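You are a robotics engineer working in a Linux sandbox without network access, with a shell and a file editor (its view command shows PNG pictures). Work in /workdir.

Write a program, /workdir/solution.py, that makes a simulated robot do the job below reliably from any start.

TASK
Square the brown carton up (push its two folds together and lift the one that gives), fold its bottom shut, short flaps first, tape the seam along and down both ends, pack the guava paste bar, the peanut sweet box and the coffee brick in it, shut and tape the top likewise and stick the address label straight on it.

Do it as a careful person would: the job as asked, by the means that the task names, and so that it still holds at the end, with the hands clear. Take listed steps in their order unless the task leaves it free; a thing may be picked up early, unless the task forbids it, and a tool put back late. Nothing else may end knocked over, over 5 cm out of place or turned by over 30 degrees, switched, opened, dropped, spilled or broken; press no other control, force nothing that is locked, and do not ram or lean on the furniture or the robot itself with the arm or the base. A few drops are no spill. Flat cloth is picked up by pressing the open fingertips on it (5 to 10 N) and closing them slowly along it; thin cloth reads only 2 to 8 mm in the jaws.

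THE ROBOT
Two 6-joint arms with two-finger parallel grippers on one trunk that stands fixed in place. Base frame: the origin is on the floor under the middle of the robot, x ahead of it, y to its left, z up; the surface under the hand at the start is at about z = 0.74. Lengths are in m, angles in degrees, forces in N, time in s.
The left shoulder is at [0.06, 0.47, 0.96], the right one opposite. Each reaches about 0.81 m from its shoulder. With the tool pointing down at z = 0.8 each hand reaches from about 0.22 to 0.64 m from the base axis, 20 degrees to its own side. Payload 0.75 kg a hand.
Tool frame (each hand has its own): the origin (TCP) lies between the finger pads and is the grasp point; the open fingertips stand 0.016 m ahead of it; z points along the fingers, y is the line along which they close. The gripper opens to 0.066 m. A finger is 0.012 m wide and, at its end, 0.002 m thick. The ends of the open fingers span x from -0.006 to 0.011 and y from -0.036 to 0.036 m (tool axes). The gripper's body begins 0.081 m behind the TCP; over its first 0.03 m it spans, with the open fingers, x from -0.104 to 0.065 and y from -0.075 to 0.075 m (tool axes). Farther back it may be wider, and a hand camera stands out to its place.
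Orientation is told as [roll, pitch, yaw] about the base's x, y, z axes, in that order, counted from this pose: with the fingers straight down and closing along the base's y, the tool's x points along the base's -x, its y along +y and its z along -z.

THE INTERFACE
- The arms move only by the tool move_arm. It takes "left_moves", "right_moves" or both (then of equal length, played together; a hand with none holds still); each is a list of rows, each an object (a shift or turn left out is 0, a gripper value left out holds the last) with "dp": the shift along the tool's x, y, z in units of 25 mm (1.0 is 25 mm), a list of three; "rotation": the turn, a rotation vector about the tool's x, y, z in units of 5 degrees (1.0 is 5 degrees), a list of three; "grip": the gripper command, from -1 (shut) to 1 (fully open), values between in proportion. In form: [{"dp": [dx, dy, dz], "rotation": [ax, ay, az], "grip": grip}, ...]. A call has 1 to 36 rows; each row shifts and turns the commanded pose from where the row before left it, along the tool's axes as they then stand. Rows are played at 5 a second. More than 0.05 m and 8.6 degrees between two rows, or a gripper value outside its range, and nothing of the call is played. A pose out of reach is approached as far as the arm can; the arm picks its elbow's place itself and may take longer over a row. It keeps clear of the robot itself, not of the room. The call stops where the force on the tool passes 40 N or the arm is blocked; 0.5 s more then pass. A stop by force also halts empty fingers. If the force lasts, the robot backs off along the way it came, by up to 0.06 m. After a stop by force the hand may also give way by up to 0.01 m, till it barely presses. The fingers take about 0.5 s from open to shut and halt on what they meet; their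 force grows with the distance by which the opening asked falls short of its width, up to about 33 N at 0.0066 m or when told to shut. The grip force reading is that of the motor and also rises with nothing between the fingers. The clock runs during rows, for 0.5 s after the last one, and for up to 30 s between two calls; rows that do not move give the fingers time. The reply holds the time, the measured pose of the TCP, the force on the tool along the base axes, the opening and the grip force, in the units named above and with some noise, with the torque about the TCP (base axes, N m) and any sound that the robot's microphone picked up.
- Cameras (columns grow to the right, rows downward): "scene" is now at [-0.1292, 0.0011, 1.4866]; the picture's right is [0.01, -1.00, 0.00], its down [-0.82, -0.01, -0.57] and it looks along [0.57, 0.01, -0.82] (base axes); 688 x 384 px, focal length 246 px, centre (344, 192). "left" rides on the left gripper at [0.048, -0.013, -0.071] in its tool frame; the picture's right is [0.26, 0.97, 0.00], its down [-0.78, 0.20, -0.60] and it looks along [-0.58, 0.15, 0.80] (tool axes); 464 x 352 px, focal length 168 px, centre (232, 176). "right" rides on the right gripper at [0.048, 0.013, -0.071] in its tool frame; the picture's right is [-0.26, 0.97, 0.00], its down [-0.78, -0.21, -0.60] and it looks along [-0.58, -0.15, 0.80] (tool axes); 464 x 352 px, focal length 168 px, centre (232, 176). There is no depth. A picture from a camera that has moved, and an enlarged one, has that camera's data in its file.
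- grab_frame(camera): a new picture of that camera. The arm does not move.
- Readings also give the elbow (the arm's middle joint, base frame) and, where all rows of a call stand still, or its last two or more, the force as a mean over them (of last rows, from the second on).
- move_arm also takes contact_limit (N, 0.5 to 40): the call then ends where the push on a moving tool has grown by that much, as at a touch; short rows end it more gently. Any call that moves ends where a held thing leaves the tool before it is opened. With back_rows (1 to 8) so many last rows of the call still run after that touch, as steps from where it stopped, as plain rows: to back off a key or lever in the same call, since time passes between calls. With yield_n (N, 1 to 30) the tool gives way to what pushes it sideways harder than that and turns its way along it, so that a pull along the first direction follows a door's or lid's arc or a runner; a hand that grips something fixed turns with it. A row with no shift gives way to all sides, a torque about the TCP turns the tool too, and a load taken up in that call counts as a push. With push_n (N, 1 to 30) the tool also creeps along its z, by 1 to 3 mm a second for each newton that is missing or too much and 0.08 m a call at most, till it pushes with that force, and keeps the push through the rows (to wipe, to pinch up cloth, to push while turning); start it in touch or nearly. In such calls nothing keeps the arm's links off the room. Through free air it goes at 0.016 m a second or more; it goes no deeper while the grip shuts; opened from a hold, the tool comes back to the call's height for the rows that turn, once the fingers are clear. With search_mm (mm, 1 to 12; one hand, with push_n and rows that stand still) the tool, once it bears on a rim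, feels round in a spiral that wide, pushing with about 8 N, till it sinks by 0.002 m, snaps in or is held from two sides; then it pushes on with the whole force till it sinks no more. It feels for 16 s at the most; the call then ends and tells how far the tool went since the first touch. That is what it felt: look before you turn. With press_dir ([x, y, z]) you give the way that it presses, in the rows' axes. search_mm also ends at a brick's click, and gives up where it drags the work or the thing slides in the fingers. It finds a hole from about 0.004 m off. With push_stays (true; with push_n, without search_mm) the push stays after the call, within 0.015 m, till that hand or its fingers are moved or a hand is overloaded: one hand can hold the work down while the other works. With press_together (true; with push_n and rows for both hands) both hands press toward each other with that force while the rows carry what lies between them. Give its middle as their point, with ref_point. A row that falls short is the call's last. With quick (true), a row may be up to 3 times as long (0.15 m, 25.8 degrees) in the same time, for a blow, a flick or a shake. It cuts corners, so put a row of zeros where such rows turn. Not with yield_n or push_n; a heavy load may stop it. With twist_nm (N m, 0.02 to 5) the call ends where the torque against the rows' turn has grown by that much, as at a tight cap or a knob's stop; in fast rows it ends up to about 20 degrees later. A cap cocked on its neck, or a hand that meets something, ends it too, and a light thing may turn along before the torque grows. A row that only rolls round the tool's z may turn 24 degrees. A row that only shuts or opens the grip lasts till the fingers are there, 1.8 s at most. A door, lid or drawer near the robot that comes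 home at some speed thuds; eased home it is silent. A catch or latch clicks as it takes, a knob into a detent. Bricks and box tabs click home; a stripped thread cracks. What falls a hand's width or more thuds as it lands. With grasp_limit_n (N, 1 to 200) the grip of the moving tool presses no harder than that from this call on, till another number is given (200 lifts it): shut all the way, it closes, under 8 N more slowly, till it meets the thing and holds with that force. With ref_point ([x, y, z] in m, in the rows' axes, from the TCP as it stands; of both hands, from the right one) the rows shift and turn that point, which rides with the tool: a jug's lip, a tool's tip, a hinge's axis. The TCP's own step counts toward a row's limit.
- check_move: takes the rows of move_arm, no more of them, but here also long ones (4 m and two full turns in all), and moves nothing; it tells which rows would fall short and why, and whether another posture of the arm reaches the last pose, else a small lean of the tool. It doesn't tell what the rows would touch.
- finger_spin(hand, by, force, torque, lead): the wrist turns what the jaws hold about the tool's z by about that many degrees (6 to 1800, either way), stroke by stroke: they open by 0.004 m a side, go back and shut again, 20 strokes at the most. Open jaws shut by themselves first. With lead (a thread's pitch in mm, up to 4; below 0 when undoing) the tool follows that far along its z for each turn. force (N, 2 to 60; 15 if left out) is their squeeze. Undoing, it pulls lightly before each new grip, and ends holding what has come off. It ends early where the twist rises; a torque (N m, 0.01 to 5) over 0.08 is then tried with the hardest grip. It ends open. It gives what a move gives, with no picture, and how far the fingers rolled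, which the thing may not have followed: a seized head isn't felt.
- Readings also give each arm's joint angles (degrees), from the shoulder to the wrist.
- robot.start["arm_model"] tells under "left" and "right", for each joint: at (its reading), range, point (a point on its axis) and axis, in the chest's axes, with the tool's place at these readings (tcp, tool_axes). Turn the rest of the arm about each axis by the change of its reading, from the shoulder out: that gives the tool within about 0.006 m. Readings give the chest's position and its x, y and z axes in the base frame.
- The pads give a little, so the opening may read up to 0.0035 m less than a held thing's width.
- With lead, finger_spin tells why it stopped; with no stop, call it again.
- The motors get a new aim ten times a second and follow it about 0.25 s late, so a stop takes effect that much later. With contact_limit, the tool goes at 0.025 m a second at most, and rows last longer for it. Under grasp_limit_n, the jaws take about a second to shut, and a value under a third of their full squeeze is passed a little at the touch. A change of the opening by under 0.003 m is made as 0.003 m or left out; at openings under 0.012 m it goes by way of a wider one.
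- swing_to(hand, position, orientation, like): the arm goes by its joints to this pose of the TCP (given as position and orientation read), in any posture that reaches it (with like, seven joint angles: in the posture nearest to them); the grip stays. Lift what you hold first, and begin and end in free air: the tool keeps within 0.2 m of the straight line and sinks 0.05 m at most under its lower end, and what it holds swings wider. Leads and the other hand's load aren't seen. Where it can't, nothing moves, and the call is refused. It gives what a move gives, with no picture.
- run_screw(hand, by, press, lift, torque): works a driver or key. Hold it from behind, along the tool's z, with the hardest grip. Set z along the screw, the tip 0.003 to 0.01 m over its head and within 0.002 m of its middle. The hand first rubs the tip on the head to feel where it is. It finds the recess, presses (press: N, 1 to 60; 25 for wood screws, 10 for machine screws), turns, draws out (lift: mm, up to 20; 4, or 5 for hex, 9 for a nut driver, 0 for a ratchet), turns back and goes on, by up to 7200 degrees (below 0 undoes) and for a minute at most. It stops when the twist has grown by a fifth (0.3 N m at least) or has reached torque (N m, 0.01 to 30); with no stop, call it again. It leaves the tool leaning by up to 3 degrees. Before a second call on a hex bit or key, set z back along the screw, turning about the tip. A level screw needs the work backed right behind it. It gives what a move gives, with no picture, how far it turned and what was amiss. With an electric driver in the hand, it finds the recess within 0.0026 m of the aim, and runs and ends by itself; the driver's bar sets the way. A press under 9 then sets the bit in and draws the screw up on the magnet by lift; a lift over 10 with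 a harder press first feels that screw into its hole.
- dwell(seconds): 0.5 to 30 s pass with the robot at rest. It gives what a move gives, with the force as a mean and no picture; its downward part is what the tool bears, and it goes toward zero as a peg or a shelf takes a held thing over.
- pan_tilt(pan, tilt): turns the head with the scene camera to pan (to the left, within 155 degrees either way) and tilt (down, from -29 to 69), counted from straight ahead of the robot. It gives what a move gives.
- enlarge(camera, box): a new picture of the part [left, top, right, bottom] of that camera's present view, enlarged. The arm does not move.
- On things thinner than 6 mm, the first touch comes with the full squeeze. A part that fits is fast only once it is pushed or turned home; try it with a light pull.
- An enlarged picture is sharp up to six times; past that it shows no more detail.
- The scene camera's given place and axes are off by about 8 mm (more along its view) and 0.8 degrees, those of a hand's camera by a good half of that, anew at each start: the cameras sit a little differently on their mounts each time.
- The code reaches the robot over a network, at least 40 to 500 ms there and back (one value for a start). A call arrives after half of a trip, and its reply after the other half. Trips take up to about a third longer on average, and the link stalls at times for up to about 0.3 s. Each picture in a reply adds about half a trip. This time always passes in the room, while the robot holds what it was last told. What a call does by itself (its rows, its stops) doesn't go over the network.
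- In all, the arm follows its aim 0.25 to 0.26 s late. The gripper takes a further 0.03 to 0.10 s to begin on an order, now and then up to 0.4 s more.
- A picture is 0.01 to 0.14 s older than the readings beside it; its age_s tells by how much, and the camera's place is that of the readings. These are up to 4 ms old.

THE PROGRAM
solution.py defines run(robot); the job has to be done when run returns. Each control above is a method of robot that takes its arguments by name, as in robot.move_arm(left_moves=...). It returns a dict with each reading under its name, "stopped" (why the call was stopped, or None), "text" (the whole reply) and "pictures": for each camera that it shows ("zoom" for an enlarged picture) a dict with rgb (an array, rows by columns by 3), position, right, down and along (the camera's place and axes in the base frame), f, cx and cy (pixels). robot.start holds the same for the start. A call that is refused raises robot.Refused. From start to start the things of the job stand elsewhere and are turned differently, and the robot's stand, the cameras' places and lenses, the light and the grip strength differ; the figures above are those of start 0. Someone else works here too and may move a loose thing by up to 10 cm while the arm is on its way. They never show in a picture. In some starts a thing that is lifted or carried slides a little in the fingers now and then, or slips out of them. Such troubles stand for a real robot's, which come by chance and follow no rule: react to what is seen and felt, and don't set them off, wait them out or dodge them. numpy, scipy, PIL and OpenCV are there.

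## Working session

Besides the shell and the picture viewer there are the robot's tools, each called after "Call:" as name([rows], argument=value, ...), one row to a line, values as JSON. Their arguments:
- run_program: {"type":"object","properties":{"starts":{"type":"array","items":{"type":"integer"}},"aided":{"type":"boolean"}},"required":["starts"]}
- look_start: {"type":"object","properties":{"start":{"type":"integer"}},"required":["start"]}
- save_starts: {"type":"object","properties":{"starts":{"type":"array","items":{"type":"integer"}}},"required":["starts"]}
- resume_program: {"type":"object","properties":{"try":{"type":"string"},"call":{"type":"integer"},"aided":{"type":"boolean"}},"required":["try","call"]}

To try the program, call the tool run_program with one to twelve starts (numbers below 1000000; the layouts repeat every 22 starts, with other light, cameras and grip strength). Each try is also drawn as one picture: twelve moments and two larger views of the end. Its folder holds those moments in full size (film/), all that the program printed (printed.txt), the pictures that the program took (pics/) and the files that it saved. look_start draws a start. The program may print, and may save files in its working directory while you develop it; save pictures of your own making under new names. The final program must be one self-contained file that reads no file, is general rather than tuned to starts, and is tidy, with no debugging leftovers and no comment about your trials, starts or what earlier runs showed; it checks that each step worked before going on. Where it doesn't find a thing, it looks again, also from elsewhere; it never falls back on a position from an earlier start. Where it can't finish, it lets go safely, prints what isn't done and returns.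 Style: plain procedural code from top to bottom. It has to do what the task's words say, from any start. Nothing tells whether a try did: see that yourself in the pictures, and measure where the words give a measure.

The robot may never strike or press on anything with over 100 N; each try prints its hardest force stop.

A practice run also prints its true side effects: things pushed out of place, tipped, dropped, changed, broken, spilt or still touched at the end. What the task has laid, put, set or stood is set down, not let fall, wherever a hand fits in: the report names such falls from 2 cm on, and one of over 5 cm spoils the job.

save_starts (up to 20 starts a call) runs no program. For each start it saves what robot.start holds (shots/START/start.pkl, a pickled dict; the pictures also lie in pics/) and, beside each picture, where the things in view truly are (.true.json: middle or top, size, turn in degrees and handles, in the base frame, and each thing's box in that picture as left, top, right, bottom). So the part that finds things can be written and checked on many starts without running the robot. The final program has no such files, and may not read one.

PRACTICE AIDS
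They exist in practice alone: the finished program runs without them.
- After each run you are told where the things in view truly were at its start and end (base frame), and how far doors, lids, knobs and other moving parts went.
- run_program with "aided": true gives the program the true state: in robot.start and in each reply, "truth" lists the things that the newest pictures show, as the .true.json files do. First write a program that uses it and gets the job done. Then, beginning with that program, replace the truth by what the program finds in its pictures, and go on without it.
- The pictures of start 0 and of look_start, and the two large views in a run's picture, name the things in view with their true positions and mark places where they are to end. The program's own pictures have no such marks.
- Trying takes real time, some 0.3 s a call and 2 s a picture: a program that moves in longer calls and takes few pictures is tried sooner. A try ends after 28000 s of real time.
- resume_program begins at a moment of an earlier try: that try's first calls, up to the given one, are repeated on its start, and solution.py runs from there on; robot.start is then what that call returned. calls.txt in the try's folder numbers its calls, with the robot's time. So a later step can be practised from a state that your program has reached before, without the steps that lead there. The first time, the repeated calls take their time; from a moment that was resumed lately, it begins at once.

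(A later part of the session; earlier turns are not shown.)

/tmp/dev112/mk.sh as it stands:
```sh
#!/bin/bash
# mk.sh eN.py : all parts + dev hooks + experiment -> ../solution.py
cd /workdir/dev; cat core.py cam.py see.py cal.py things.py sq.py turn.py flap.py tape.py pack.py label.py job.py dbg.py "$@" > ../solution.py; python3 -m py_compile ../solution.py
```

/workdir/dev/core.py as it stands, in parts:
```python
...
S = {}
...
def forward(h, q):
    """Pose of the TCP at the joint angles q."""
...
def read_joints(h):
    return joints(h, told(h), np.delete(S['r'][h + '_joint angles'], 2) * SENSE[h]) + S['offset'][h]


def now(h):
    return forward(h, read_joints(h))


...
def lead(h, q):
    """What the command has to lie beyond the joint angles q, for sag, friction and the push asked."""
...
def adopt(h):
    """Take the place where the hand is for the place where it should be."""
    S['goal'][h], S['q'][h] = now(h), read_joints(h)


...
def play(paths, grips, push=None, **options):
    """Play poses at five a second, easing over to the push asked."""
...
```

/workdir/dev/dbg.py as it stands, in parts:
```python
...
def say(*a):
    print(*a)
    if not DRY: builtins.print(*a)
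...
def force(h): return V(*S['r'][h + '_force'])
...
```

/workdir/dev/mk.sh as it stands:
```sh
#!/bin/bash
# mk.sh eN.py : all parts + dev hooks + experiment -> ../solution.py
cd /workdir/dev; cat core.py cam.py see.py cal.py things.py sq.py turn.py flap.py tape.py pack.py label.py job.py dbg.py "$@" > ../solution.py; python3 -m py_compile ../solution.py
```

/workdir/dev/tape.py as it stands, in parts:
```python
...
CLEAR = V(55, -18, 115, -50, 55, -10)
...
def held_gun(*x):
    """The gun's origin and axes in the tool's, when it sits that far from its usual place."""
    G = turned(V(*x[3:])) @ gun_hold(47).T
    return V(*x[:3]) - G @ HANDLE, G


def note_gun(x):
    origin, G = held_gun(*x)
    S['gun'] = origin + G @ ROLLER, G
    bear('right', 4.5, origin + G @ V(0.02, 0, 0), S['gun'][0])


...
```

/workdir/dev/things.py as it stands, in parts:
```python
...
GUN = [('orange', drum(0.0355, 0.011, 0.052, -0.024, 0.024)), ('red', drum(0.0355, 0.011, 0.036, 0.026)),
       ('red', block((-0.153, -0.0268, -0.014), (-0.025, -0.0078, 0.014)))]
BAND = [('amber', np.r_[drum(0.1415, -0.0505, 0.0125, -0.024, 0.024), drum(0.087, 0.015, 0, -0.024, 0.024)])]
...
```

```bash
cd /workdir; sed -n 330,470p solution.py; echo ......; sed -n 1120,1214p solution.py
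```

```text
    withdraw()
    swing(h, (arc(1.3)[0] + 0.07 * Z, R), posture)
    go(h, arc(1.3), speed=0.05)
    learn(h)
    go(h, [arc(a) for a in (1, 0.7, 0.35, 0)], speed=0.04, hold=1)
    bear(h)
    grip(h, min(width(h) / 0.033 - 0.3, 1))
    go(h, back((p, R), 0.07), speed=0.06)
    withdraw()


def attempt(step, *args):
    """Do a step, beginning it again if it goes wrong."""
    for _ in range(5):
        try:
            return step(*args)
        except Trouble:
            withdraw()
    return step(*args)


def go(h, way, grip=None, push=None, **options):
    move(**{h: way}, grips=None if grip is None else {h: grip}, push=None if push is None else {h: push}, **options)


def shift(h, d, **options):
    go(h, (S['goal'][h][0] + d, S['goal'][h][1]), **options)


def grip(h, value, **options):
    play({h: [S['goal'][h]]}, {h: value}, **options)


def press(h, newtons):
    """Lean on what is under the fingertips, and go on leaning."""
    go(h, S['goal'][h], push_n=newtons, press_dir=list(S['goal'][h][1].T @ -Z), push_stays=True, hold=8)
    settle(h, -newtons * Z)


def learn(*hands):
    """In free air: learn by how much the joints miss their aim, and allow for it from now on."""
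    for h in hands:
        p, R = now(h)
        if h in S['drifted']:
            S['drifted'].discard(h)
            S['cmd'][h], p = (S['cmd'][h][0] - lag(h), S['cmd'][h][1]), S['goal'][h][0]
        miss = S['q'][h] - joints(h, (p, R), S['q'][h])
        if abs(S['q'][h][4]) < 15:
            miss[5], miss[3] = miss[5] + miss[3], 0
        S['bias'][h] = np.clip(S['bias'][h] + miss, -5, 5)


def arrive(*hands, within=0.003):
    """In free air: make good what the hands still miss of their aim."""
    for _ in range(3):
        if max(np.linalg.norm(lag(h)) for h in hands) < within:
            return
        learn(*hands)
        move(**{h: S['goal'][h] for h in hands}, hold=1)


def require(condition, complaint):
    if not condition:
        raise Trouble(complaint)


def lag(h):
    """From where the hand is to where it should be."""
    return S['goal'][h][0] - now(h)[0]


# ---------------------------------------------------------------- cameras

def posed(P, offset, mount):
    """The picture with its camera's true place and axes, given the joints' offsets and the cameras' seats on their mounts."""
    camera, q, eye, C = P['told']
    eye, C = eye + C @ mount[camera][:3], C @ turned(mount[camera][3:])
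    if camera in HANDS:
        (p, R), (true_p, true_R) = forward(camera, q), forward(camera, q + offset[camera])
        eye, C = true_p + true_R @ R.T @ (eye - p), true_R @ R.T @ C
    return {**P, 'eye': eye, 'C': C}


def view(P, camera):
    q = read_joints(camera) - S['offset'][camera] if camera in HANDS else None
    return posed({'rgb': np.ascontiguousarray(P['rgb']), 'f': P['f'], 'middle': V(P['cx'], P['cy']) - 0.5,
                  'told': (camera, q, V(*P['position']), np.stack([P['right'], P['down'], P['along']], 1))}, S['offset'], S['mount'])


def project(P, points):
    d = (points - P['eye']) @ P['C']
    return P['middle'] + P['f'] * d[..., :2] / np.maximum(d[..., 2:], 0.01)


def rays(P, pixels):
    return np.insert((pixels - P['middle']) / P['f'], 2, 1, axis=-1) @ P['C'].T


def land(P, pixels, point, normal=Z):
    """Where the rays through some pixels meet a plane."""
    d = rays(P, pixels)
    return P['eye'] + d * ((point - P['eye']) @ normal / (d @ normal))[..., None]


def sample(P, values, points):
    """The values that a map of the picture has along rows of points."""
    return cv2.remap(values, project(P, points).astype('f'), None, cv2.INTER_LINEAR)


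def picture(camera):
    P = view(take(S['robot'].grab_frame(camera=camera))['pictures'][camera], camera)
    S['whole'][camera] = P, now(camera) if camera in HANDS else None
    return P


def close_up(point, span, camera='scene'):
    """An enlarged picture of what lies round a point, about `span` metres wide."""
    P, pose = S['whole'][camera]
    if camera in HANDS:
        p, R = now(camera)
        point = pose[0] + pose[1] @ R.T @ (point - p)
    size = V(*P['rgb'].shape[1::-1])
    half = size / 2 * min(1, P['f'] * span / np.linalg.norm(point - P['eye']) / size[0])
    c = np.clip(project(P, point), half, size - half)
    return view(take(S['robot'].enlarge(camera=camera, box=[*map(float, c - half), *map(float, c + half)]))['pictures']['zoom'], camera)


# ---------------------------------------------------------------- finding things

def colours(P):
    """For each colour of interest, a map that is 1 where it shows, -1 where it does not, and 0 where it may be hidden."""
    hue, sat, val = cv2.split(cv2.cvtColor(cv2.GaussianBlur(P['rgb'].astype('f') / 255, (0, 0), 0.8), cv2.COLOR_RGB2HSV))
    warm, red, green, blue = (hue > 17) & (hue < 50), (hue < 10) | (hue > 335), (hue > 60) & (hue < 175), (hue > 185) & (hue < 270)
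    shows = {'brown': warm & (sat > 0.3) & (sat <= 0.7), 'orange': warm & (sat > 0.7), 'amber': warm & (sat > 0.4),
             'white': (sat < np.where(blue, 0.12, 0.24)) & (val > 0.55), 'red': red & (sat > 0.45), 'green': green & (sat > 0.3),
             'not blue': ~blue & (sat > 0.15)}
    hidden = (val < 0.09) | (val < 0.45) & ((sat * val < 0.05) | ~blue & (sat < 0.3))
    result = {name: np.where(cv2.morphologyEx(mask.astype(np.uint8), cv2.MORPH_CLOSE, np.ones((7, 7))), 1.0, -1.0) for name, mask in shows.items()}
    result['brown'][shows['orange'] | shows['red'] | shows['green'] | shows['white']] = 0
    for name, tint in (('red', red | (hue > 290) | shows['brown']), ('orange', warm & (val > 0.75)), ('green', green | shows['brown']), ('not blue', sat < 0.15)):
        result[name][(result[name] < 0) & (tint | shows['white'])] = 0
......
    require(all(folds(angle) for angle in (48, 60, 75)), 'the long flaps are stuck')
    move(**hands(90), speed=0.03, push=both(-max(f, 10) * Z), hold=30)
    folded = all(-0.018 < lag(h)[2] < 0.007 for h in HANDS)
    move(**{h: [hands(a, 0.003)[h] for a in (75, 60, 45, 30)] for h in HANDS}, speed=0.06, push=both(0 * Z))
    withdraw()
    require(folded, 'a long flap got away from its finger')
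    S.update(near=52, far=52)


# ---------------------------------------------------------------- taping

ROLLER, HANDLE = V(0.1415, -0.0505, 0), V(-0.047, -0.017, -0.006)
CLEAR = V(55, -18, 115, -50, 55, -10)


def gun_hold(slant):
    """The tool's axes in the gun's, with the fingers at that slant to the handle."""
    return rot(Y, -slant) @ DOWN @ rot(Z, 180)


def gun_pose(roller, yaw, lean):
    """The hand's pose that stands the gun on its roller there, with the handle leaning ahead along the seam."""
    x = rot(along(yaw), -lean) @ -Z
    R = np.stack([x, np.cross(-along(yaw), x), -along(yaw)], 1) @ S['gun'][1].T
    return roller - R @ S['gun'][0], R


def held_gun(*x):
    """The gun's origin and axes in the tool's, when it sits that far from its usual place."""
    G = turned(V(*x[3:])) @ gun_hold(47).T
    return V(*x[:3]) - G @ HANDLE, G


def note_gun(x):
    origin, G = held_gun(*x)
    S['gun'] = origin + G @ ROLLER, G
    bear('right', 4.5, origin + G @ V(0.02, 0, 0), S['gun'][0])


def holds_gun():
    return holds('right', 0.012, 0.03)


def see_gun():
    """See how the gun sits in the hand."""
    def shape(*x):
        origin, G = held_gun(*x)
        return placed(BAND + GUN, p + R @ origin, R @ G)
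    p, R = now('right')
    pictures = [picture('right'), close_up(p - 0.05 * Z, 0.55)]
    x = fit(pictures, shape, np.zeros(6), V(0.005, 0.002, 0.005, 2, 4, 2), trust=100)
    require(holds_gun() and shares(pictures, shape(*x))[1] > 0.65, 'the tape gun is not in the hand')
    note_gun(x)
    require(np.linalg.norm(x[:3]) < 0.016 and x[4] > -10, 'the tape gun has slid in the fingers')


def gun_grasp(x, z, slant, point=HANDLE):
    """The hand z over its hold on the lying gun, turned with it as far as the wrist allows."""
    p = V(*x[:2], GUN_LEVEL + z) + rot(Z, x[2]) @ point
    out = heading(p - SHOULDER['right'])
    turn = wrap(x[2] - out)
    return p, rot(Z, out + (min(turn, -12) if turn < 6 else max(turn, 12))) @ gun_hold(slant)


def roller():
    p, R = now('right')
    return p + R @ S['gun'][0]


def take_gun():
    def over(z):
        return gun_grasp(x, z, slant)
    x = find_gun()
    slant = max(range(20, -21, -10), key=lambda a: min(0, *(margin('right', gun_grasp(x, z, a)) for z in (0, 0.17))))
    swing('right', over(0.14))
    go('right', over(0.045), grip=0.5, hold=1)
    learn('right')
    x = stays(flat_on(GUN, GUN_LEVEL), x, 0.6, 'right')
    go('right', over(0), speed=0.06)
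    grip('right', -1, grasp_limit_n=200)
    if not holds_gun():
        grip('right', 0.6)
        raise Trouble('the tape gun is not between the fingers')
    if 'gun place' not in S or np.linalg.norm((x - S.pop('gun left', x))[:2]) > 0.025:
        S['gun place'] = V(max(x[0], 0.395), *x[1:])
    note_gun(np.zeros(6))
    go('right', over(0.17), speed=0.08)
    for squeeze in (16, 200):  # eased for a moment, the grip lets the gun swing down to its rest against the hand
        go('right', over(0.17), grip=-1, grasp_limit_n=squeeze, hold=5)
    if abs(wrap(x[2] - S['gun place'][2])) > 25:
        go('right', over(0.26), speed=0.08)
        glide({'right': joints('right', gun_grasp(S['gun place'], 0.26, 20))})


def lay_gun():
```

```bash
cd /workdir; sed -n 1259,1420p solution.py; cat dev/k90.py; sed -n 222,234p runs/154_start4007/calls.txt | cut -c1-300; ls runs | tail -3; ls runs/155*/ runs/155*/pics
```

```text
    P = close_up(m + S['rim'] * Z, 0.4)
    light = np.log(grey(P).astype('f') + 10)
    best = max(((n, turn) for n in np.arange(-0.012, 0.012, 0.0005) for turn in np.arange(-4, 4, 0.4)), key=darkness)
    return (m + best[0] * along(yaw), yaw + best[1]) if darkness(best) > 0.15 else (m, yaw)


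def run_tape():
    """Roll a strip up the far wall, along the seam and down the near wall, and cut it there."""
    def at(e, z, lean, n=0.007):
        return gun_pose(m + e * along(yaw + 90) + n * along(yaw) + (rim + 0.002 + z) * Z, yaw, lean)
    def roll(way, push, speed=0.025, **options):
        """Returns whether tape was heard to come off the roll."""
        go('right', [at(*w) for w in way], speed=speed, push=push, **options)
        return 'rip' in S['r'].get('heard', '')
    def roll_on(*places):
        for e in places:
            down = list(at(e, 0, 0)[1].T @ -Z)
            any(roll([(e, 0.012, 0)], 2 * t - 12 * Z, 0.035, push_n=newtons, press_dir=down, hold=1) for newtons in (10, 12, 14))
            require(abs(roller()[2] - TABLE - rim - 0.014) < 0.014, 'the roller is not on the carton')
    def make_height():
        S['cmd']['right'] = S['cmd']['right'][0] - lag('right') * Z, S['cmd']['right'][1]
    def droop():
        """How far the roller has sunk by prying the jaws apart."""
        return 8 * (width('right') - shut)
    def anchor(z):
        return poke(m + 0.058 * along(yaw) - 0.02 * t + (rim + z) * Z, -100, 50)
    carton_stays()
    (m, yaw), rim = carton_place(), S['rim']
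    go('right', [at(-0.18, 0.19 - rim, 10, -0.19), at(-0.18, 0.125 - rim, 3, -0.19)], speed=0.12, turn=25)
    learn('right')
    hold_seam(m, yaw)
    m, yaw = find_seam()
    t, end, shut = along(yaw + 90), 0.1355, width('right')
    see_gun()
    go('right', [at(-0.18, 0.125 - rim, 3, -0.1), at(-0.17, -0.04, 9, 0), at(-0.155, -0.06, 9, 0)], speed=0.08)
    arrive('right')
    stuck = False
    for z in (-0.053, -0.031, -0.008):
        stuck |= any(roll([(-end + 0.01, z, 9, -0.001)], newtons * t + 2 * Z, hold=2) for newtons in (5, 7))
        make_height()
    require(stuck, 'the tape does not stick to the far end')
    roll([(-end + 0.002, 0.01, 9), (-end + 0.006, 0.02, 9)], 0 * t)
    make_height()
    roll([(-end + 0.01, 0.025, 9), (-0.095, 0.024, 0)], 0 * t)
    roll_on(-0.092, -0.074, -0.056, -0.038, -0.02)
    S.update(short=90, near=90, far=90)
    p, R = S['goal']['left']
    go('left', [(p + 0.05 * Z, R), (p + V(0, 0.16, 0.08), R)], push=0 * Z)
    swing('left', back(anchor(0.05), 0.08))
    roll_on(0, 0.02, 0.04, 0.06)
    go('left', anchor(0.03), grip=0.4)
    learn('left')
    go('left', anchor(0.004), speed=0.04, push=-10 * Z)
    press('left', 20)
    roll_on(0.078, 0.096)
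    last = 0.114 + lag('right') @ t
    roll_on(last)
    roll([(last, 0.036, 0)], 1 * t, 0.03)
    roll([(0.138, 0.034, 40), (0.157, 0.022, 56, 0.01), (0.157, -0.01, 56, 0.01)], 1 * t, 0.04)
    make_height()
    roll([(0.152, -0.02, 56, 0.01)], 0 * t)
    for z, pushes in ((-0.02, (2, 4, 6.5)), (-0.053, (4, 6.5))):
        any(roll([(end - 0.005, z + droop(), 56, 0.01)], -newtons * t, hold=1) for newtons in pushes)
    z = -0.053 + droop()
    for lean in (46, 38, 32):
        roll([(end - 0.007, z, lean)], -5 * t, turn=12)
    roll([(end + 0.012, -0.045, 45), (end + 0.015, 0.0, 52), (0.13, 0.035, 55)], 0 * t, 0.05)


def taped():
    """Whether there is tape all along the seam and down both ends; the right hand's camera looks at the far one."""
    def shows(P, *places):
        """Whether the tape's redder colour shows at these places, against the bare card to both sides."""
        light = np.log(cv2.GaussianBlur(P['rgb'].astype('f'), (0, 0), 2) + 2.5)
        lines = V(*[[top + e * t + n * along(yaw) - depth * Z for e, depth in places] for n in (-0.045, 0, 0.045)])
        left, middle, right = sample(P, light[..., 0] - light[..., 1], lines)
        return np.all(middle - np.maximum(left, right) > 0.06)
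    m, yaw = find_carton()
    t, top, end = along(yaw + 90), m + (S['rim'] + 0.002) * Z, 0.1235
    if not shows(close_up(top - 0.03 * Z, 0.55), *[(e, 0) for e in np.linspace(-0.11, 0.11, 12)], (end, 0.012), (end, 0.03)):
        return False
    p, R = top - 0.225 * t - 0.11 * along(yaw) + (0.084 - 0.3 * S['rim']) * Z, aim(45, 20, -90)
    swing('right', (p + 0.07 * Z, R), V(0, 0, 0, 0, 60, -100))
    go('right', (p, R), grip=1)
    picture('right')
    P = close_up(top - end * t - 0.04 * Z, 0.3, 'right')
    withdraw()
    return shows(P, (-end, 0.01), (-end, 0.03))


def tape():
    if holds_gun():
        lay_gun()
    carry(TAPING)
    done = S['near'] == 90 and taped()
    if not done or not gun_is_back():
        take_gun()
        try:
            if not done:
                run_tape()
        finally:
            if holds_gun():
                lay_gun()
        withdraw()
        require(gun_is_back(), 'the tape gun is not back in its place')
        require(taped(), 'the tape is not all along the seam and down both ends')


# ---------------------------------------------------------------- packing

def ware_pose(p, azimuth, lean=0.0, tilt=20):
    """The left hand round a ware whose underside has its middle at p."""
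    turn = rot(along(azimuth), lean)
    return p + turn @ (0.035 * Z - 0.002 * along(azimuth)), turn @ aim(azimuth, tilt)


def grasp_for(x):
    """From which end and at what tilt a ware is best taken; None if the arm has no room to spare for any."""
    def spare(azimuth, z):
        pose = ware_pose(V(*x[:2], TABLE + z), azimuth, 0, tilt)
        q = joints('left', pose)
        return min(margin('left', pose), q[2] - 35, abs(q[4]) - 8)
    for tilt in (20, 14, 8, 2, -4):
        room, azimuth = max((min(spare(a, z) for z in (0, 0.03, 0.06, 0.1)), a) for a in (x[2], x[2] + 180))
        if room > 4:
            return azimuth, tilt


def draw_near(name, x):
    """Press on a ware that lies too far off, and drag it toward the shoulder."""
    def fingers(d, z):
        return poke(top - d * along(out) + z * Z, out, np.interp(way - d, (0, 0.2), (12, 40)))
    top = V(*x[:2], TABLE + GOODS[name][1][2])
    out, way = heading(top - SHOULDER['left']), max(np.linalg.norm((top - SHOULDER['left'])[:2]) - 0.52, 0.03)
    down = {'push_n': 5, 'press_dir': list(fingers(0, 0)[1].T @ -Z)}
    swing('left', fingers(0.03, 0.08))
    go('left', fingers(0, 0.025), grip=0)
    stays(ware(name), x, 0.4, 'left')
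    learn('left')
    go('left', fingers(0, 0.004), speed=0.03, hold=5, **down)
    go('left', fingers(way, 0.004), speed=0.05, **down)
    go('left', fingers(way, 0.1))
    learn('left')
    park('left')


def holds_ware():
    return holds('left', 0.03, 0.062)


def pick(name):
    def over(z):
        return ware_pose(V(*x[:2], TABLE + z), azimuth + wrap(x[2] - azimuth, 180), 0, tilt)
    x = find_ware(name)
    if not grasp_for(x):
        draw_near(name, x)
        x = find_ware(name)
    require(grasp_for(x), 'the %s is out of reach' % name)
    azimuth, tilt = grasp_for(x)
    swing('left', over(0.13))
    go('left', over(0.065), grip=1)
    go('left', over(0.048), speed=0.05, hold=1)
import sys; sys.path.insert(0,'/workdir/dev/old/f154')
from solution import *
np.set_printoptions(precision=0,suppress=True)
origin,G=held_gun(*np.zeros(6)); pts=np.concatenate([p for _,p in BAND+GUN])
q0=V(95,41,40,-64,87,13); rows=1+int(np.abs((CLEAR-q0)/(6,6,7,9,9,12)).max()); print('rows',rows)
for k in np.arange(0,rows+.1,1):
    q=q0+(CLEAR-q0)*k/rows; p,R=forward('right',q); w=p+(origin+pts@G.T)@R.T
    J=np.stack([torques('right',q,d,0*Z) for d in (X,Y,Z)],1)
    print(int(k),q,'tcp',1000*p,'lowest over rim %.0f'%(1000*(w[:,2].min()-0.927)),'to left tcp %.0f'%(1000*np.linalg.norm(w-V(.446,.012,.943),axis=1).min()),'N per Nm %.1f'%(1/np.linalg.svd(J[:3])[1][-1]))
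222 339.4 s move_arm
223 341.7 s move_arm
224 343.9 s move_arm
225 345.7 s move_arm
226 347.3 s move_arm
227 350.7 s move_arm
228 351.5 s move_arm
229 352.8 s move_arm
230 354.1 s move_arm
231 355.3 s move_arm
232 357.1 s swing_to
233 359.9 s swing_to
234 361.1 s move_arm
154_start4011
154_start4012
155_start4007
runs/155_start4007/:
calls.txt
film
film.png
log.txt
pics
printed.txt
s01_before.json
s01_before.png
s02_before.json
s02_before.png
s03_after.json
s03_after.png
s04_after.json
s04_after.png
solution.py

runs/155_start4007/pics:
265_scene.json
265_scene.png
266_right.json
266_right.png
268_scene.json
268_scene.png
269_right.json
269_right.png
```

```bash
cd /workdir; cat runs/155_start4007/log.txt | cut -c1-600; python3 -c "
from PIL import Image
a=[Image.open('runs/155_start4007/'+n) for n in ('s01_before.png','s03_after.png')]
b=[Image.open('runs/155_start4007/'+n) for n in ('s02_before.png','s04_after.png')]
W=Image.new('RGB',(688*2+464,768*2//2*1+0))
W=Image.new('RGB',(1000+464,2*560))
for i in (0,1):
    W.paste(a[i].crop((144,60,544,284)).resize((1000,560),Image.LANCZOS),(0,560*i)); W.paste(b[i],(1000,560*i))
W.save('/tmp/v.png')"
```

```text
q [ 95.  41.  40. -64.  87.  13.] F [  2.4 -16.6  -9.3] tcp [0.189 0.106 1.11 ] left [0.446 0.012 0.943] elbow [0.039, -0.228, 1.1461]
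  stop: row 4 (right hand): passed its limit at 40 N 
stopped in row 4 (right hand): the force on the tool passed its limit at 40 N (the readings are from after the stop); the commanded pose is now the measured one
q [ 90.  37.  51. -62.  82.  10.] F [ -2.1 -11.9  -7.1] tcp [0.239 0.088 1.075]
```

View /tmp/v.png

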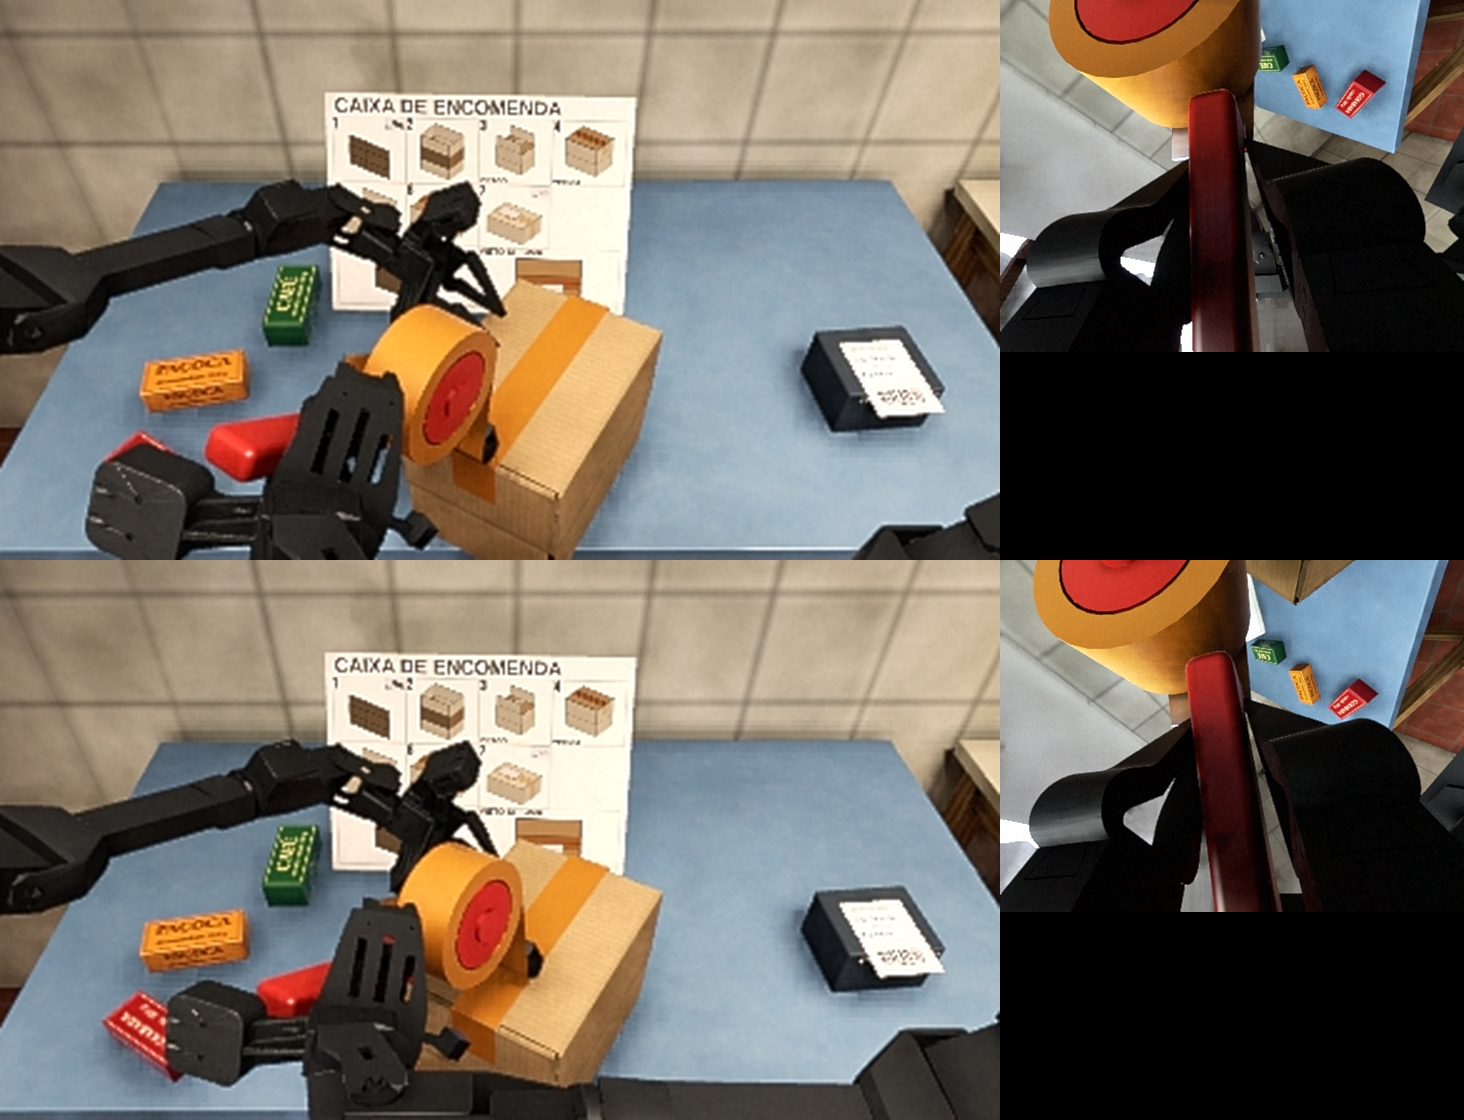

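```bash
cd /workdir/dev; cat dbg.py; cat > x8.py <<'P'
def main(robot):
    note_gun(np.zeros(6)); adopt('right'); S['cmd']['right']=forward('right',S['q']['right']+lead('right',S['q']['right']))
    q0=S['q']['right'].copy()
    origin,G=held_gun(*np.zeros(6)); pts=np.concatenate([p for _,p in BAND+GUN])
    def show(k):
        p,R=now('right'); w=p+(origin+pts@G.T)@R.T
        say(k,'q',read_joints('right').round(),'plan',S['q']['right'].round(),'F',force('right'),'tcp',p.round(3),'lowest',w[w[:,2].argmin()].round(3),'left F',force('left'),S['r']['stopped'])
    show(0)
    for k in range(1,12):
        q=q0+(CLEAR-q0)*k/11
        try: play({'right':[forward('right',S['q']['right']+(q-S['q']['right'])*(i+1)/3) for i in range(3)]},{})
        except Trouble as e: say(e)
        show(k)
P
./mk.sh x8.py && echo built
```

```text
import json
np.set_printoptions(precision=4, suppress=True, linewidth=200)
T = {}
HEARD=[]
def heard():
    h=','.join(HEARD); HEARD.clear(); return h and 'HEARD '+h
def note(r):
    S['calls'] = S.get('calls', -1) + 1
    if r.get('heard'): HEARD.append(r['heard'])
    for t in r.get('truth', []): T[t['name'].replace('brown carton ', '')] = dict(t, at=S['r']['clock'])
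DRY=False
def expect(f):
    if not f(): raise SystemExit('expect')
def said(why):
    if 'reach' in why: print([(k,v) for k,v in S['r'].items() if 'reach' in k])
    print('  stop:', re.sub(r'stopped in |the force on the tool |; the commanded.*| by as much as was asked|\(the readings.*?\)', '', why))
def check_reach(h, pose, q):
    if margin(h, pose, q) < -3 and S.get('warned') != S['r']['clock']: print('  !reach', h, pose[0], q.round()); S['warned'] = S['r']['clock']
def tell(*a): print('  ',*[np.round(x,3) if isinstance(x,(np.ndarray,tuple)) else x for x in a])
def snap(name, p=(0.42, 0.0, 0.85), span=0.8, cam='scene'):
    if DRY: return
    if cam not in S['whole']: picture(cam)
    P = picture(cam) if (span is None or cam!='scene' and span==0.8) else close_up(V(*p), span, cam)
    keep(name, P); return P
def preset(k):
    """calibration of start 4 or 5, for resumed experiments"""
    o,m=CAL[k]
    for h in HANDS: S['offset'][h]=V(*o[h]); adopt(h)
    for c in m: S['mount'][c]=V(*m[c])
    for c in m: picture(c)
CAL={4: ({'left': [0.9154, -0.2947, 0.1355, -1.8893, 1.3519, -1.3371], 'right': [-1.4699, -0.3031, -0.0953, 4.6031, 1.4582, 2.4503]}, {'left': [-0.0002, 0.0022, 0.0013, 0.2342, 0.349, -0.196], 'right': [0.0002, 0.0013, -0.0007, 0.2928, 0.0021, -0.0226], 'scene': [-0.0048, 0.0002, 0.019, 0.4811, -0.6196, -0.0441]}), 5: ({'left': [1.4463, -0.2844, 0.251, -2.6118, 0.3499, 1.3432], 'right': [-1.1647, 0.1252, -0.3412, 4.1278, -0.6461, -2.4669]}, {'left': [-0.0045, -0.0026, -0.007, 0.1322, -0.0987, 0.0588], 'right': [0.0012, -0.0038, -0.0025, 0.2167, -0.1618, -0.024], 'scene': [0.0064, -0.0045, -0.0021, 0.257, -0.6133, -0.7371]})}
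def plain(v):
    if isinstance(v, dict): return {k: plain(x) for k, x in v.items()}
    if isinstance(v, (list, tuple)): return [plain(x) for x in v]
    return v.tolist() if isinstance(v, (np.ndarray, np.generic)) else v
def keep(name, P, **extra):
    if DRY: return
    S['n'] = S.get('n', 0) + 1
    cv2.imwrite('s%02d_%s.png' % (S['n'], name), P['rgb'][..., ::-1])
    json.dump(plain({k: v for k, v in P.items() if k not in ('rgb','maps')} | {'truth': T, 'extra': extra, 'cal': [S['offset'],S['mount']], 'r': {k: v for k, v in S['r'].items() if k.startswith(('left', 'right', 'clock'))}}), open('s%02d_%s.json' % (S['n'], name), 'w'))
def sh(tag, *hs, a=False):
    t = ' '.join('|%s %s lag %s F%s' % (h[0], ' '.join('%.0f' % (1000*x) for x in now(h)[0]), ','.join('%.0f' % (1000*x) for x in lag(h)), ','.join('%.0f' % x for x in force(h))) + (' w%.1f' % (1000*width(h)) if 0.001 < width(h) < 0.064 else '') for h in hs)
    print('%s %.0fs %s %s %s' % (tag, S['r']['clock'], t, angles() if a else '', heard()))
def angles():
    if not T: return ''
    return ' '.join('%s=%.0f' % (''.join(w[0] for w in k.split()), t['now']) for k, t in sorted(T.items(), key=lambda kv: kv[0].split()[::-1]) if 'now' in t and t['at'] == S['r']['clock'] and abs(t['now']) > 2.5 and abs(t['now']-90) > 1.1 and k not in ('back wall','right wall')) + ''.join(' %s%s %s' % (k[:2], [round(1000*x) for x in T[k].get('top', T[k].get('centre'))], T[k].get('yaw','')) for k in ([k for k in ('inside','brown carton','back wall') if k in T and T[k]['at'] == S['r']['clock']][:1]))

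import builtins, traceback
def print(*a):
    """details go to log.txt; only say() reaches the reply"""
    if DRY: return builtins.print(*a)
    with open('log.txt', 'a') as f: builtins.print(*a, file=f)
def say(*a):
    print(*a)
    if not DRY: builtins.print(*a)
def seen(P, shape, guess, x, camera, visible, coloured, spilt, trust=0):
    parts = shape(*x); name = parts[-1][0].replace(' ','') + str(len(parts)); im = P['rgb'].copy()
    print('   %s %s %s %s moved %s vis %.2f col %.2f spilt %.2f' % ('seen stays' if trust else 'seen', name, camera, np.round(x * (1000, 1000, 1, 1)[:len(x)]).astype(int), np.round((x - guess) * (1000, 1000, 1, 1)[:len(x)]).astype(int), visible, coloured, spilt))
    if coloured < 0.9 or visible < 0.5 or trust and camera in HANDS:
        keep(('poor_' if coloured < 0.9 or visible < 0.5 else 'stays_') + name, P, guess=guess, x=x, outline=[[c, p] for c, p in parts])
def where(e):
    return ' '.join('%s:%d' % (f.name, f.lineno) for f in traceback.extract_tb(e.__traceback__) if f.name not in ('attempt', 'play', 'move', 'go', 'require', 'run', 'main', 'do_steps'))
def failed(step, trouble):
    say('TROUBLE #%d %.0fs %s | %s' % (S['calls'], S['r']['clock'], str(trouble)[:150], where(trouble))); sh('at', *HANDS); snap('trouble')
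    S['troubles'] = S.get('troubles', 0) + 1
    if S['troubles'] >= GIVE_UP and 'moved while' not in str(trouble): raise SystemExit('trouble')
GIVE_UP = 12
def calibrated(sightings):
    print('sightings', len(sightings), 'CAL', plain([{k: v.round(4) for k, v in S[n].items()} for n in ('offset', 'mount')]))
def fitted(pictures, parts):
    if DRY: return
    for P in pictures:
        im=P['rgb'].copy()
        for m in paint(P, parts).values(): cv2.drawContours(im, cv2.findContours(m, cv2.RETR_LIST, cv2.CHAIN_APPROX_NONE)[0], -1, (0, 255, 0), 1)
        keep('fit', {**P, 'rgb': im})
def rolled(w, m, yaw, rim, h=None):
    if DRY: return
    B = np.stack([along(yaw + 90), along(yaw), Z], 1); p, R = now('right'); f = lambda v: ','.join('%.0f' % x for x in v)
    print('   roll %.0f,%.0f,%.0f at %s F %s w%.1f %s' % (1000 * w[0], 1000 * w[1], w[2], f(1000 * (p + R @ S['gun'][0] - m - (rim + 0.002) * Z) @ B), f(force('right') @ B), 1000 * width('right'), heard()))
def do_steps(first, last=99):
    for k, (what, step, *args) in list(enumerate(STEPS))[first:last + 1]:
        print('STEP %d #%d %.0fs %s %s' % (k, S['calls'], S['r']['clock'], what, plain([S[k] for k in ('carton','rim','short','near','far','gun place') if k in S]))); S['step'] = k
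        attempt(step, *args)
    say('ALL DONE %.0fs' % S['r']['clock'])
def recall(run):
    """calibration from an earlier run's log, for resumed experiments"""
    CAL['x'] = eval(run); preset('x')
def run(robot):
    begin(robot)
    try: main(robot)
    except BaseException as e:
        say('ABORT step', S.get('step'), repr(e), '' if isinstance(e, SystemExit) else where(e))
def gun_truth():
    for cam in ('scene','right','left'):
        take(S['robot'].grab_frame(camera=cam)); t=T.get('red tape gun')
        if t and t['at']==S['r']['clock']: break
    else: print('  gun unseen')
    c=V(*t['centre'])
    if t['tilt']<2: return c, rot(Z,t['yaw'])
    G0=now('right')[1]@S['gun'][1]
    def res(v):
        G=Rot.from_rotvec(v).as_matrix()@G0
        return np.r_[(G@V(-0.0954,-0.0173,0)-(V(*t['handles'][0])-c))/0.001,(np.degrees(np.arccos(G[2,2]))-t['tilt'])/0.5,(np.degrees(v)@G0[:,0])/0.3]
    return c, Rot.from_rotvec(least_squares(res,np.zeros(3)).x).as_matrix()@G0
def box_now():
    t=T['brown carton']; ts=[T[k] for k in ('left wall','right wall','back wall') if k in T]
    if T['left wall']['at']==T.get('right wall',{'at':0})['at']>t['at']:
        a=[T[k] for k in ('left wall','right wall')]; m=(V(*a[0]['centre'])+V(*a[1]['centre']))/2; return V(m[0],m[1],TABLE), wrap(heading(V(*a[0]['centre'])-m)-90-45,180)+45
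    o=max(ts,key=lambda v:v['at']); yaw=wrap(t['yaw']+90-45,180)+45; c=V(*t['centre']); n=along(yaw)*np.sign((V(*o['centre'])-c)@along(yaw))
    return V(*(c+0.0867*n)[:2],TABLE), yaw
def gs(w,m,yaw,rim,h0=None):
    r0=S['r']; gs1(w,m,yaw,rim); S['r']={**S['r'],'heard':r0.get('heard','')}
def gs1(w,m,yaw,rim):
    """true roller in the box's axes; twist of the gun in the grip about its own handle, pivot and roller axes"""
    h=heard(); c,G=gun_truth(); mt,yt=box_now(); B=np.stack([along(yaw+90),along(yaw),Z],1); p,R=now('right'); f=lambda v:','.join('%.0f'%x for x in v)
    r=(c+G@ROLLER-mt-(rim+0.002)*Z)@np.stack([along(yt+90),along(yt),Z],1)
    print('   roll %.0f,%.0f,%.0f fk %s true %s psi%.0f axis %s twist %s F %s w%.1f box %s %s'%(1000*w[0],1000*w[1],w[2],f(1000*(p+R@S['gun'][0]-m-(rim+0.002)*Z)@B),f(1000*r),np.degrees(np.arctan2(-G[:,0]@B[:,0],-G[2,0])),f(np.degrees(V(G[:,2]@along(yt+90),G[2,2]))),f(rotvec(S['gun'][1].T@R.T@G)),f(force('right')@B),1000*width('right'),f([*(1000*(mt-m)@B)[:2],yt-yaw]),h))
def views(tag,m,yaw,rim):
    if DRY: return
    c,G=gun_truth(); box=box_now(); p,R=now('right'); ex=dict(gun=[c,G],box=box,seen=[m,yaw],hand=[p,R],held=S['gun'],rim=rim)
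    keep(tag+'_scene',close_up(m+(rim+0.04)*Z-0.06*along(yaw+90),0.5),**ex)
    for h in HANDS: keep(tag+'_'+h,picture(h),**ex)
def force(h): return V(*S['r'][h + '_force'])
def sighted(m, yaw, rim):
    if DRY or not T: return
    c,G=gun_truth(); box=box_now(); P=close_up(roller()+0.03*along(yaw+90),0.25)
    keep('roller',P,gun=[c,G],box=box,seen=[m,yaw],fk=roller(),rim=rim); gs((0.06,0.012,0),m,yaw,rim)
built
```

Call:
resume_program(try="154_start4007", call=228)

```text
start 4007: the program ran to its end; ended at 365 s after 11 calls; force stops 0; side effects: yd carton back bottom is still touched; yd gun is still touched; picture: runs/156_start4007/film.png
truly, at the start (base frame, m): guava paste bar middle [0.385, 0.406, 0.759], turned 57.0 degrees; brown carton inside top [0.391, 0.114, 0.828], turned -96.0 degrees; peanut sweet box middle [0.532, 0.4, 0.759], turned -79.0 degrees; coffee brick middle [0.676, 0.302, 0.761], turned 1.0 degrees; address label middle [0.487, -0.466, 0.815], turned -85.0 degrees; brown carton back bottom flap middle [0.325, -0.05, 0.752], turned to 0.0 degrees (shut 90.0, open 0.0); brown carton back wall middle [0.418, -0.059, 0.752], turned to 178.0 degrees (shut 90.0, open 0.0); brown carton back top flap middle [0.512, -0.069, 0.752], turned to 0.0 degrees (shut 90.0, open 0.0); brown carton front bottom flap middle [0.342, 0.119, 0.742], turned to 0.0 degrees (shut 90.0, open 0.0); brown carton left bottom flap middle [0.35, 0.154, 0.749], turned to 0.0 degrees (shut 90.0, open 0.0); brown carton left wall middle [0.439, 0.145, 0.749], turned to 2.0 degrees (shut 90.0, open 0.0); brown carton front top flap middle [0.529, 0.1, 0.742], turned to 0.0 degrees (shut 90.0, open 0.0); brown carton left top flap middle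 [0.529, 0.135, 0.749], turned to 0.0 degrees (shut 90.0, open 0.0); red tape gun middle [0.556, -0.304, 0.769], turned 4.0 degrees
truly, at the end (base frame, m): brown carton middle [0.35, -0.108, 0.876], turned -31.0 degrees; guava paste bar middle [0.385, 0.406, 0.759], turned 57.0 degrees; brown carton inside top [0.394, -0.033, 0.921], turned -31.0 degrees; peanut sweet box middle [0.532, 0.4, 0.759], turned -79.0 degrees; coffee brick middle [0.676, 0.302, 0.761], turned 1.0 degrees; address label middle [0.487, -0.466, 0.815], turned -85.0 degrees; brown carton back bottom flap middle [0.415, 0.005, 0.927], turned to 90.3 degrees (shut 90.0, open 0.0); brown carton back wall middle [0.437, 0.042, 0.876], turned to 89.5 degrees (shut 90.0, open 0.0); red tape gun middle [0.402, -0.276, 1.09], turned -48.0 degrees; brown carton right bottom flap middle [0.461, -0.073, 0.923], turned to 90.7 degrees (shut 90.0, open 0.0); brown carton front bottom flap middle [0.372, -0.071, 0.927], turned to 90.2 degrees (shut 90.0, open 0.0); brown carton left bottom flap middle [0.326, 0.008, 0.923], turned to 90.8 degrees (shut 90.0, open 0.0); brown carton right wall middle [0.499, -0.095, 0.876], turned to 90.5 degrees (shut 90.0, open 0.0); brown carton back top flap middle [0.437, 0.042, 0.783], turned to 0.3 degrees (shut 90.0, open 0.0); brown carton left wall middle [0.289, 0.029, 0.876], turned to 90.5 degrees (shut 90.0, open 0.0); brown carton right top flap middle [0.499, -0.095, 0.787], turned to -0.1 degrees (shut 90.0, open 0.0)
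truly, parts that move: brown carton back bottom flap turns from 90 (shut) to 0 (open) degrees: 0 at the start, 0 to 90.3 on the way, 90.3 at the end; brown carton back wall turns from 90 (shut) to 0 (open) degrees: 178 at the start, 89.5 to 178 on the way, 89.5 at the end; brown carton back top flap turns from 90 (shut) to 0 (open) degrees: 0 at the start, 0 to 0.3 on the way, 0.3 at the end; brown carton front bottom flap turns from 90 (shut) to 0 (open) degrees: 0 at the start, 0 to 90.3 on the way, 90.2 at the end; brown carton left bottom flap turns from 90 (shut) to 0 (open) degrees: 0 at the start, 0 to 90.8 on the way, 90.8 at the end; brown carton left wall turns from 90 (shut) to 0 (open) degrees: 2 at the start, 2 to 90.5 on the way, 90.5 at the end; brown carton front top flap turns from 90 (shut) to 0 (open) degrees: 0 at the start, 0 to 1.5 on the way, 1.5 at the end; brown carton left top flap turns from 90 (shut) to 0 (open) degrees: 0 at the start, 0 to 0 on the way, -0 at the end
0 q [ 95.  41.  40. -64.  87.  13.] plan [ 95.  41.  40. -64.  87.  13.] F [  2.4 -16.6  -9.3] tcp [0.189 0.106 1.11 ] lowest [0.309 0.04  0.964] left F [ 0.5 -0.9 22. ] None
1 q [ 91.  37.  47. -63.  84.  11.] plan [ 91.  36.  46. -63.  84.  11.] F [-1.1 20.5 -0.4] tcp [0.226 0.09  1.11 ] lowest [0.345 0.016 0.968] left F [-0.1  0.3 21. ] None
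2 q [ 88.  31.  54. -62.  81.   9.] plan [ 88.  30.  53. -62.  81.   9.] F [ 0.6 18.8 -0.8] tcp [0.258 0.067 1.12 ] lowest [ 0.376 -0.013  0.979] left F [ 0.1 -0.4 20.8] None
3 q [ 84.  26.  60. -61.  78.   7.] plan [ 84.  25.  60. -60.  78.   6.] F [ 0.2 16.8 -1.5] tcp [0.286 0.041 1.127] lowest [ 0.402 -0.044  0.987] left F [ 0.7  0.2 21. ] None
4 q [ 80.  21.  67. -59.  75.   5.] plan [ 81.  20.  67. -59.  75.   4.] F [ 2.  14.9 -1.4] tcp [0.311 0.011 1.132] lowest [ 0.425 -0.078  0.992] left F [ 0.4 -0.2 22.6] None
5 q [ 77.  15.  74. -58.  72.   3.] plan [ 77.  14.  74. -58.  73.   2.] F [ 2.  12.4 -2.9] tcp [ 0.332 -0.022  1.135] lowest [ 0.443 -0.114  0.996] left F [ 0.1 -0.1 20.6] None
6 q [ 73.  10.  81. -57.  69.   1.] plan [ 73.   9.  81. -56.  70.   0.] F [ 3.9 11.9 -1.2] tcp [ 0.35  -0.058  1.134] lowest [ 0.458 -0.154  0.996] left F [ 0.   0.6 22.1] None
7 q [ 70.   5.  88. -56.  66.  -1.] plan [ 70.   4.  88. -55.  67.  -2.] F [ 4.  11.4 -1.8] tcp [ 0.362 -0.093  1.132] lowest [ 0.467 -0.192  0.993] left F [ 0.3  0.3 21.7] None
8 q [ 66.  -1.  95. -55.  63.  -3.] plan [ 66.  -2.  94. -54.  64.  -4.] F [ 3.7  9.9 -1.7] tcp [ 0.371 -0.131  1.128] lowest [ 0.474 -0.232  0.989] left F [-0.4 -0.8 20.8] None
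9 q [ 62.  -6. 102. -53.  60.  -5.] plan [ 62.  -7. 101. -53.  61.  -6.] F [ 4.8  8.3 -2.3] tcp [ 0.374 -0.169  1.121] lowest [ 0.475 -0.273  0.981] left F [ 1.1 -0.3 20.8] None
10 q [ 59. -12. 109. -52.  58.  -7.] plan [ 59. -13. 108. -51.  58.  -8.] F [ 4.   8.1 -1.7] tcp [ 0.375 -0.206  1.111] lowest [ 0.472 -0.313  0.972] left F [-0.9  0.  21.5] None
11 q [ 55. -17. 116. -51.  55.  -9.] plan [ 55. -18. 115. -50.  55. -10.] F [ 3.2  7.6 -2.3] tcp [ 0.372 -0.242  1.1  ] lowest [ 0.466 -0.35   0.96 ] left F [-0.7 -0.6 21.4] None
```

```bash
cd /workdir/dev; cat sub.py; grep -n "glide(" *.py | grep -v "^[ekx][0-9]"; cat k88.py | head -40; grep -n "" ../runs/151_start3010/printed.txt | head; python3 k88.py 151 2>&1 | tail -30
```

```text
def sub(f,a,b,n=1):
    s=open(f).read(); assert s.count(a)>=1,(f,a); open(f,'w').write(s.replace(a,b) if n==0 else s.replace(a,b,n))
def cut(f,a,b,new):
    """replace from a up to (not including) b; b None = end of file"""
    s=open(f).read(); i=s.index(a); j=len(s) if b is None else s.index(b,i+1); open(f,'w').write(s[:i]+new+s[j:])
cal.py:76:        glide({h: q * SENSE[h] for h in HANDS})
cal.py:82:    glide({h: PARK * SENSE[h] for h in HANDS})
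core.py:273:def glide(goal, **options):
core.py:297:                glide({h: q})
label.py:65:    glide({'right': joints('right', at(0.03, 0.13, 25), LAYING)})
tape.py:85:        glide({'right': joints('right', gun_grasp(S['gun place'], 0.26, 20))})
tape.py:94:    glide({'right': CLEAR})
tape.py:95:    glide({'right': joints('right', over(0.2))})
import sys,glob
# one letter per call, with the duration of slow moves
for st in sys.argv[1:]:
    L=[l.split() for l in open('../runs/%s/calls.txt'%st)]; t0=0; out=''
    for c in L:
        t=float(c[1]); d=t-t0; t0=t
        out+={'move_arm':'m','swing_to':'S','enlarge':'e','grab_frame':'G','dwell':'d'}.get(c[3],'?')+('(%.0f)'%d if d>4 and c[3]=='move_arm' else '')
        if int(c[0])%50==0: out+=' #%s '%c[0]
    print(st,out,'\n')
1:The carton is packed, taped and labelled.
Traceback (most recent call last):
  File "/workdir/dev/k88.py", line 4, in <module>
    L=[l.split() for l in open('../runs/%s/calls.txt'%st)]; t0=0; out=''
                          ~~~~^^^^^^^^^^^^^^^^^^^^^^^^^^^
FileNotFoundError: [Errno 2] No such file or directory: '../runs/151/calls.txt'
```

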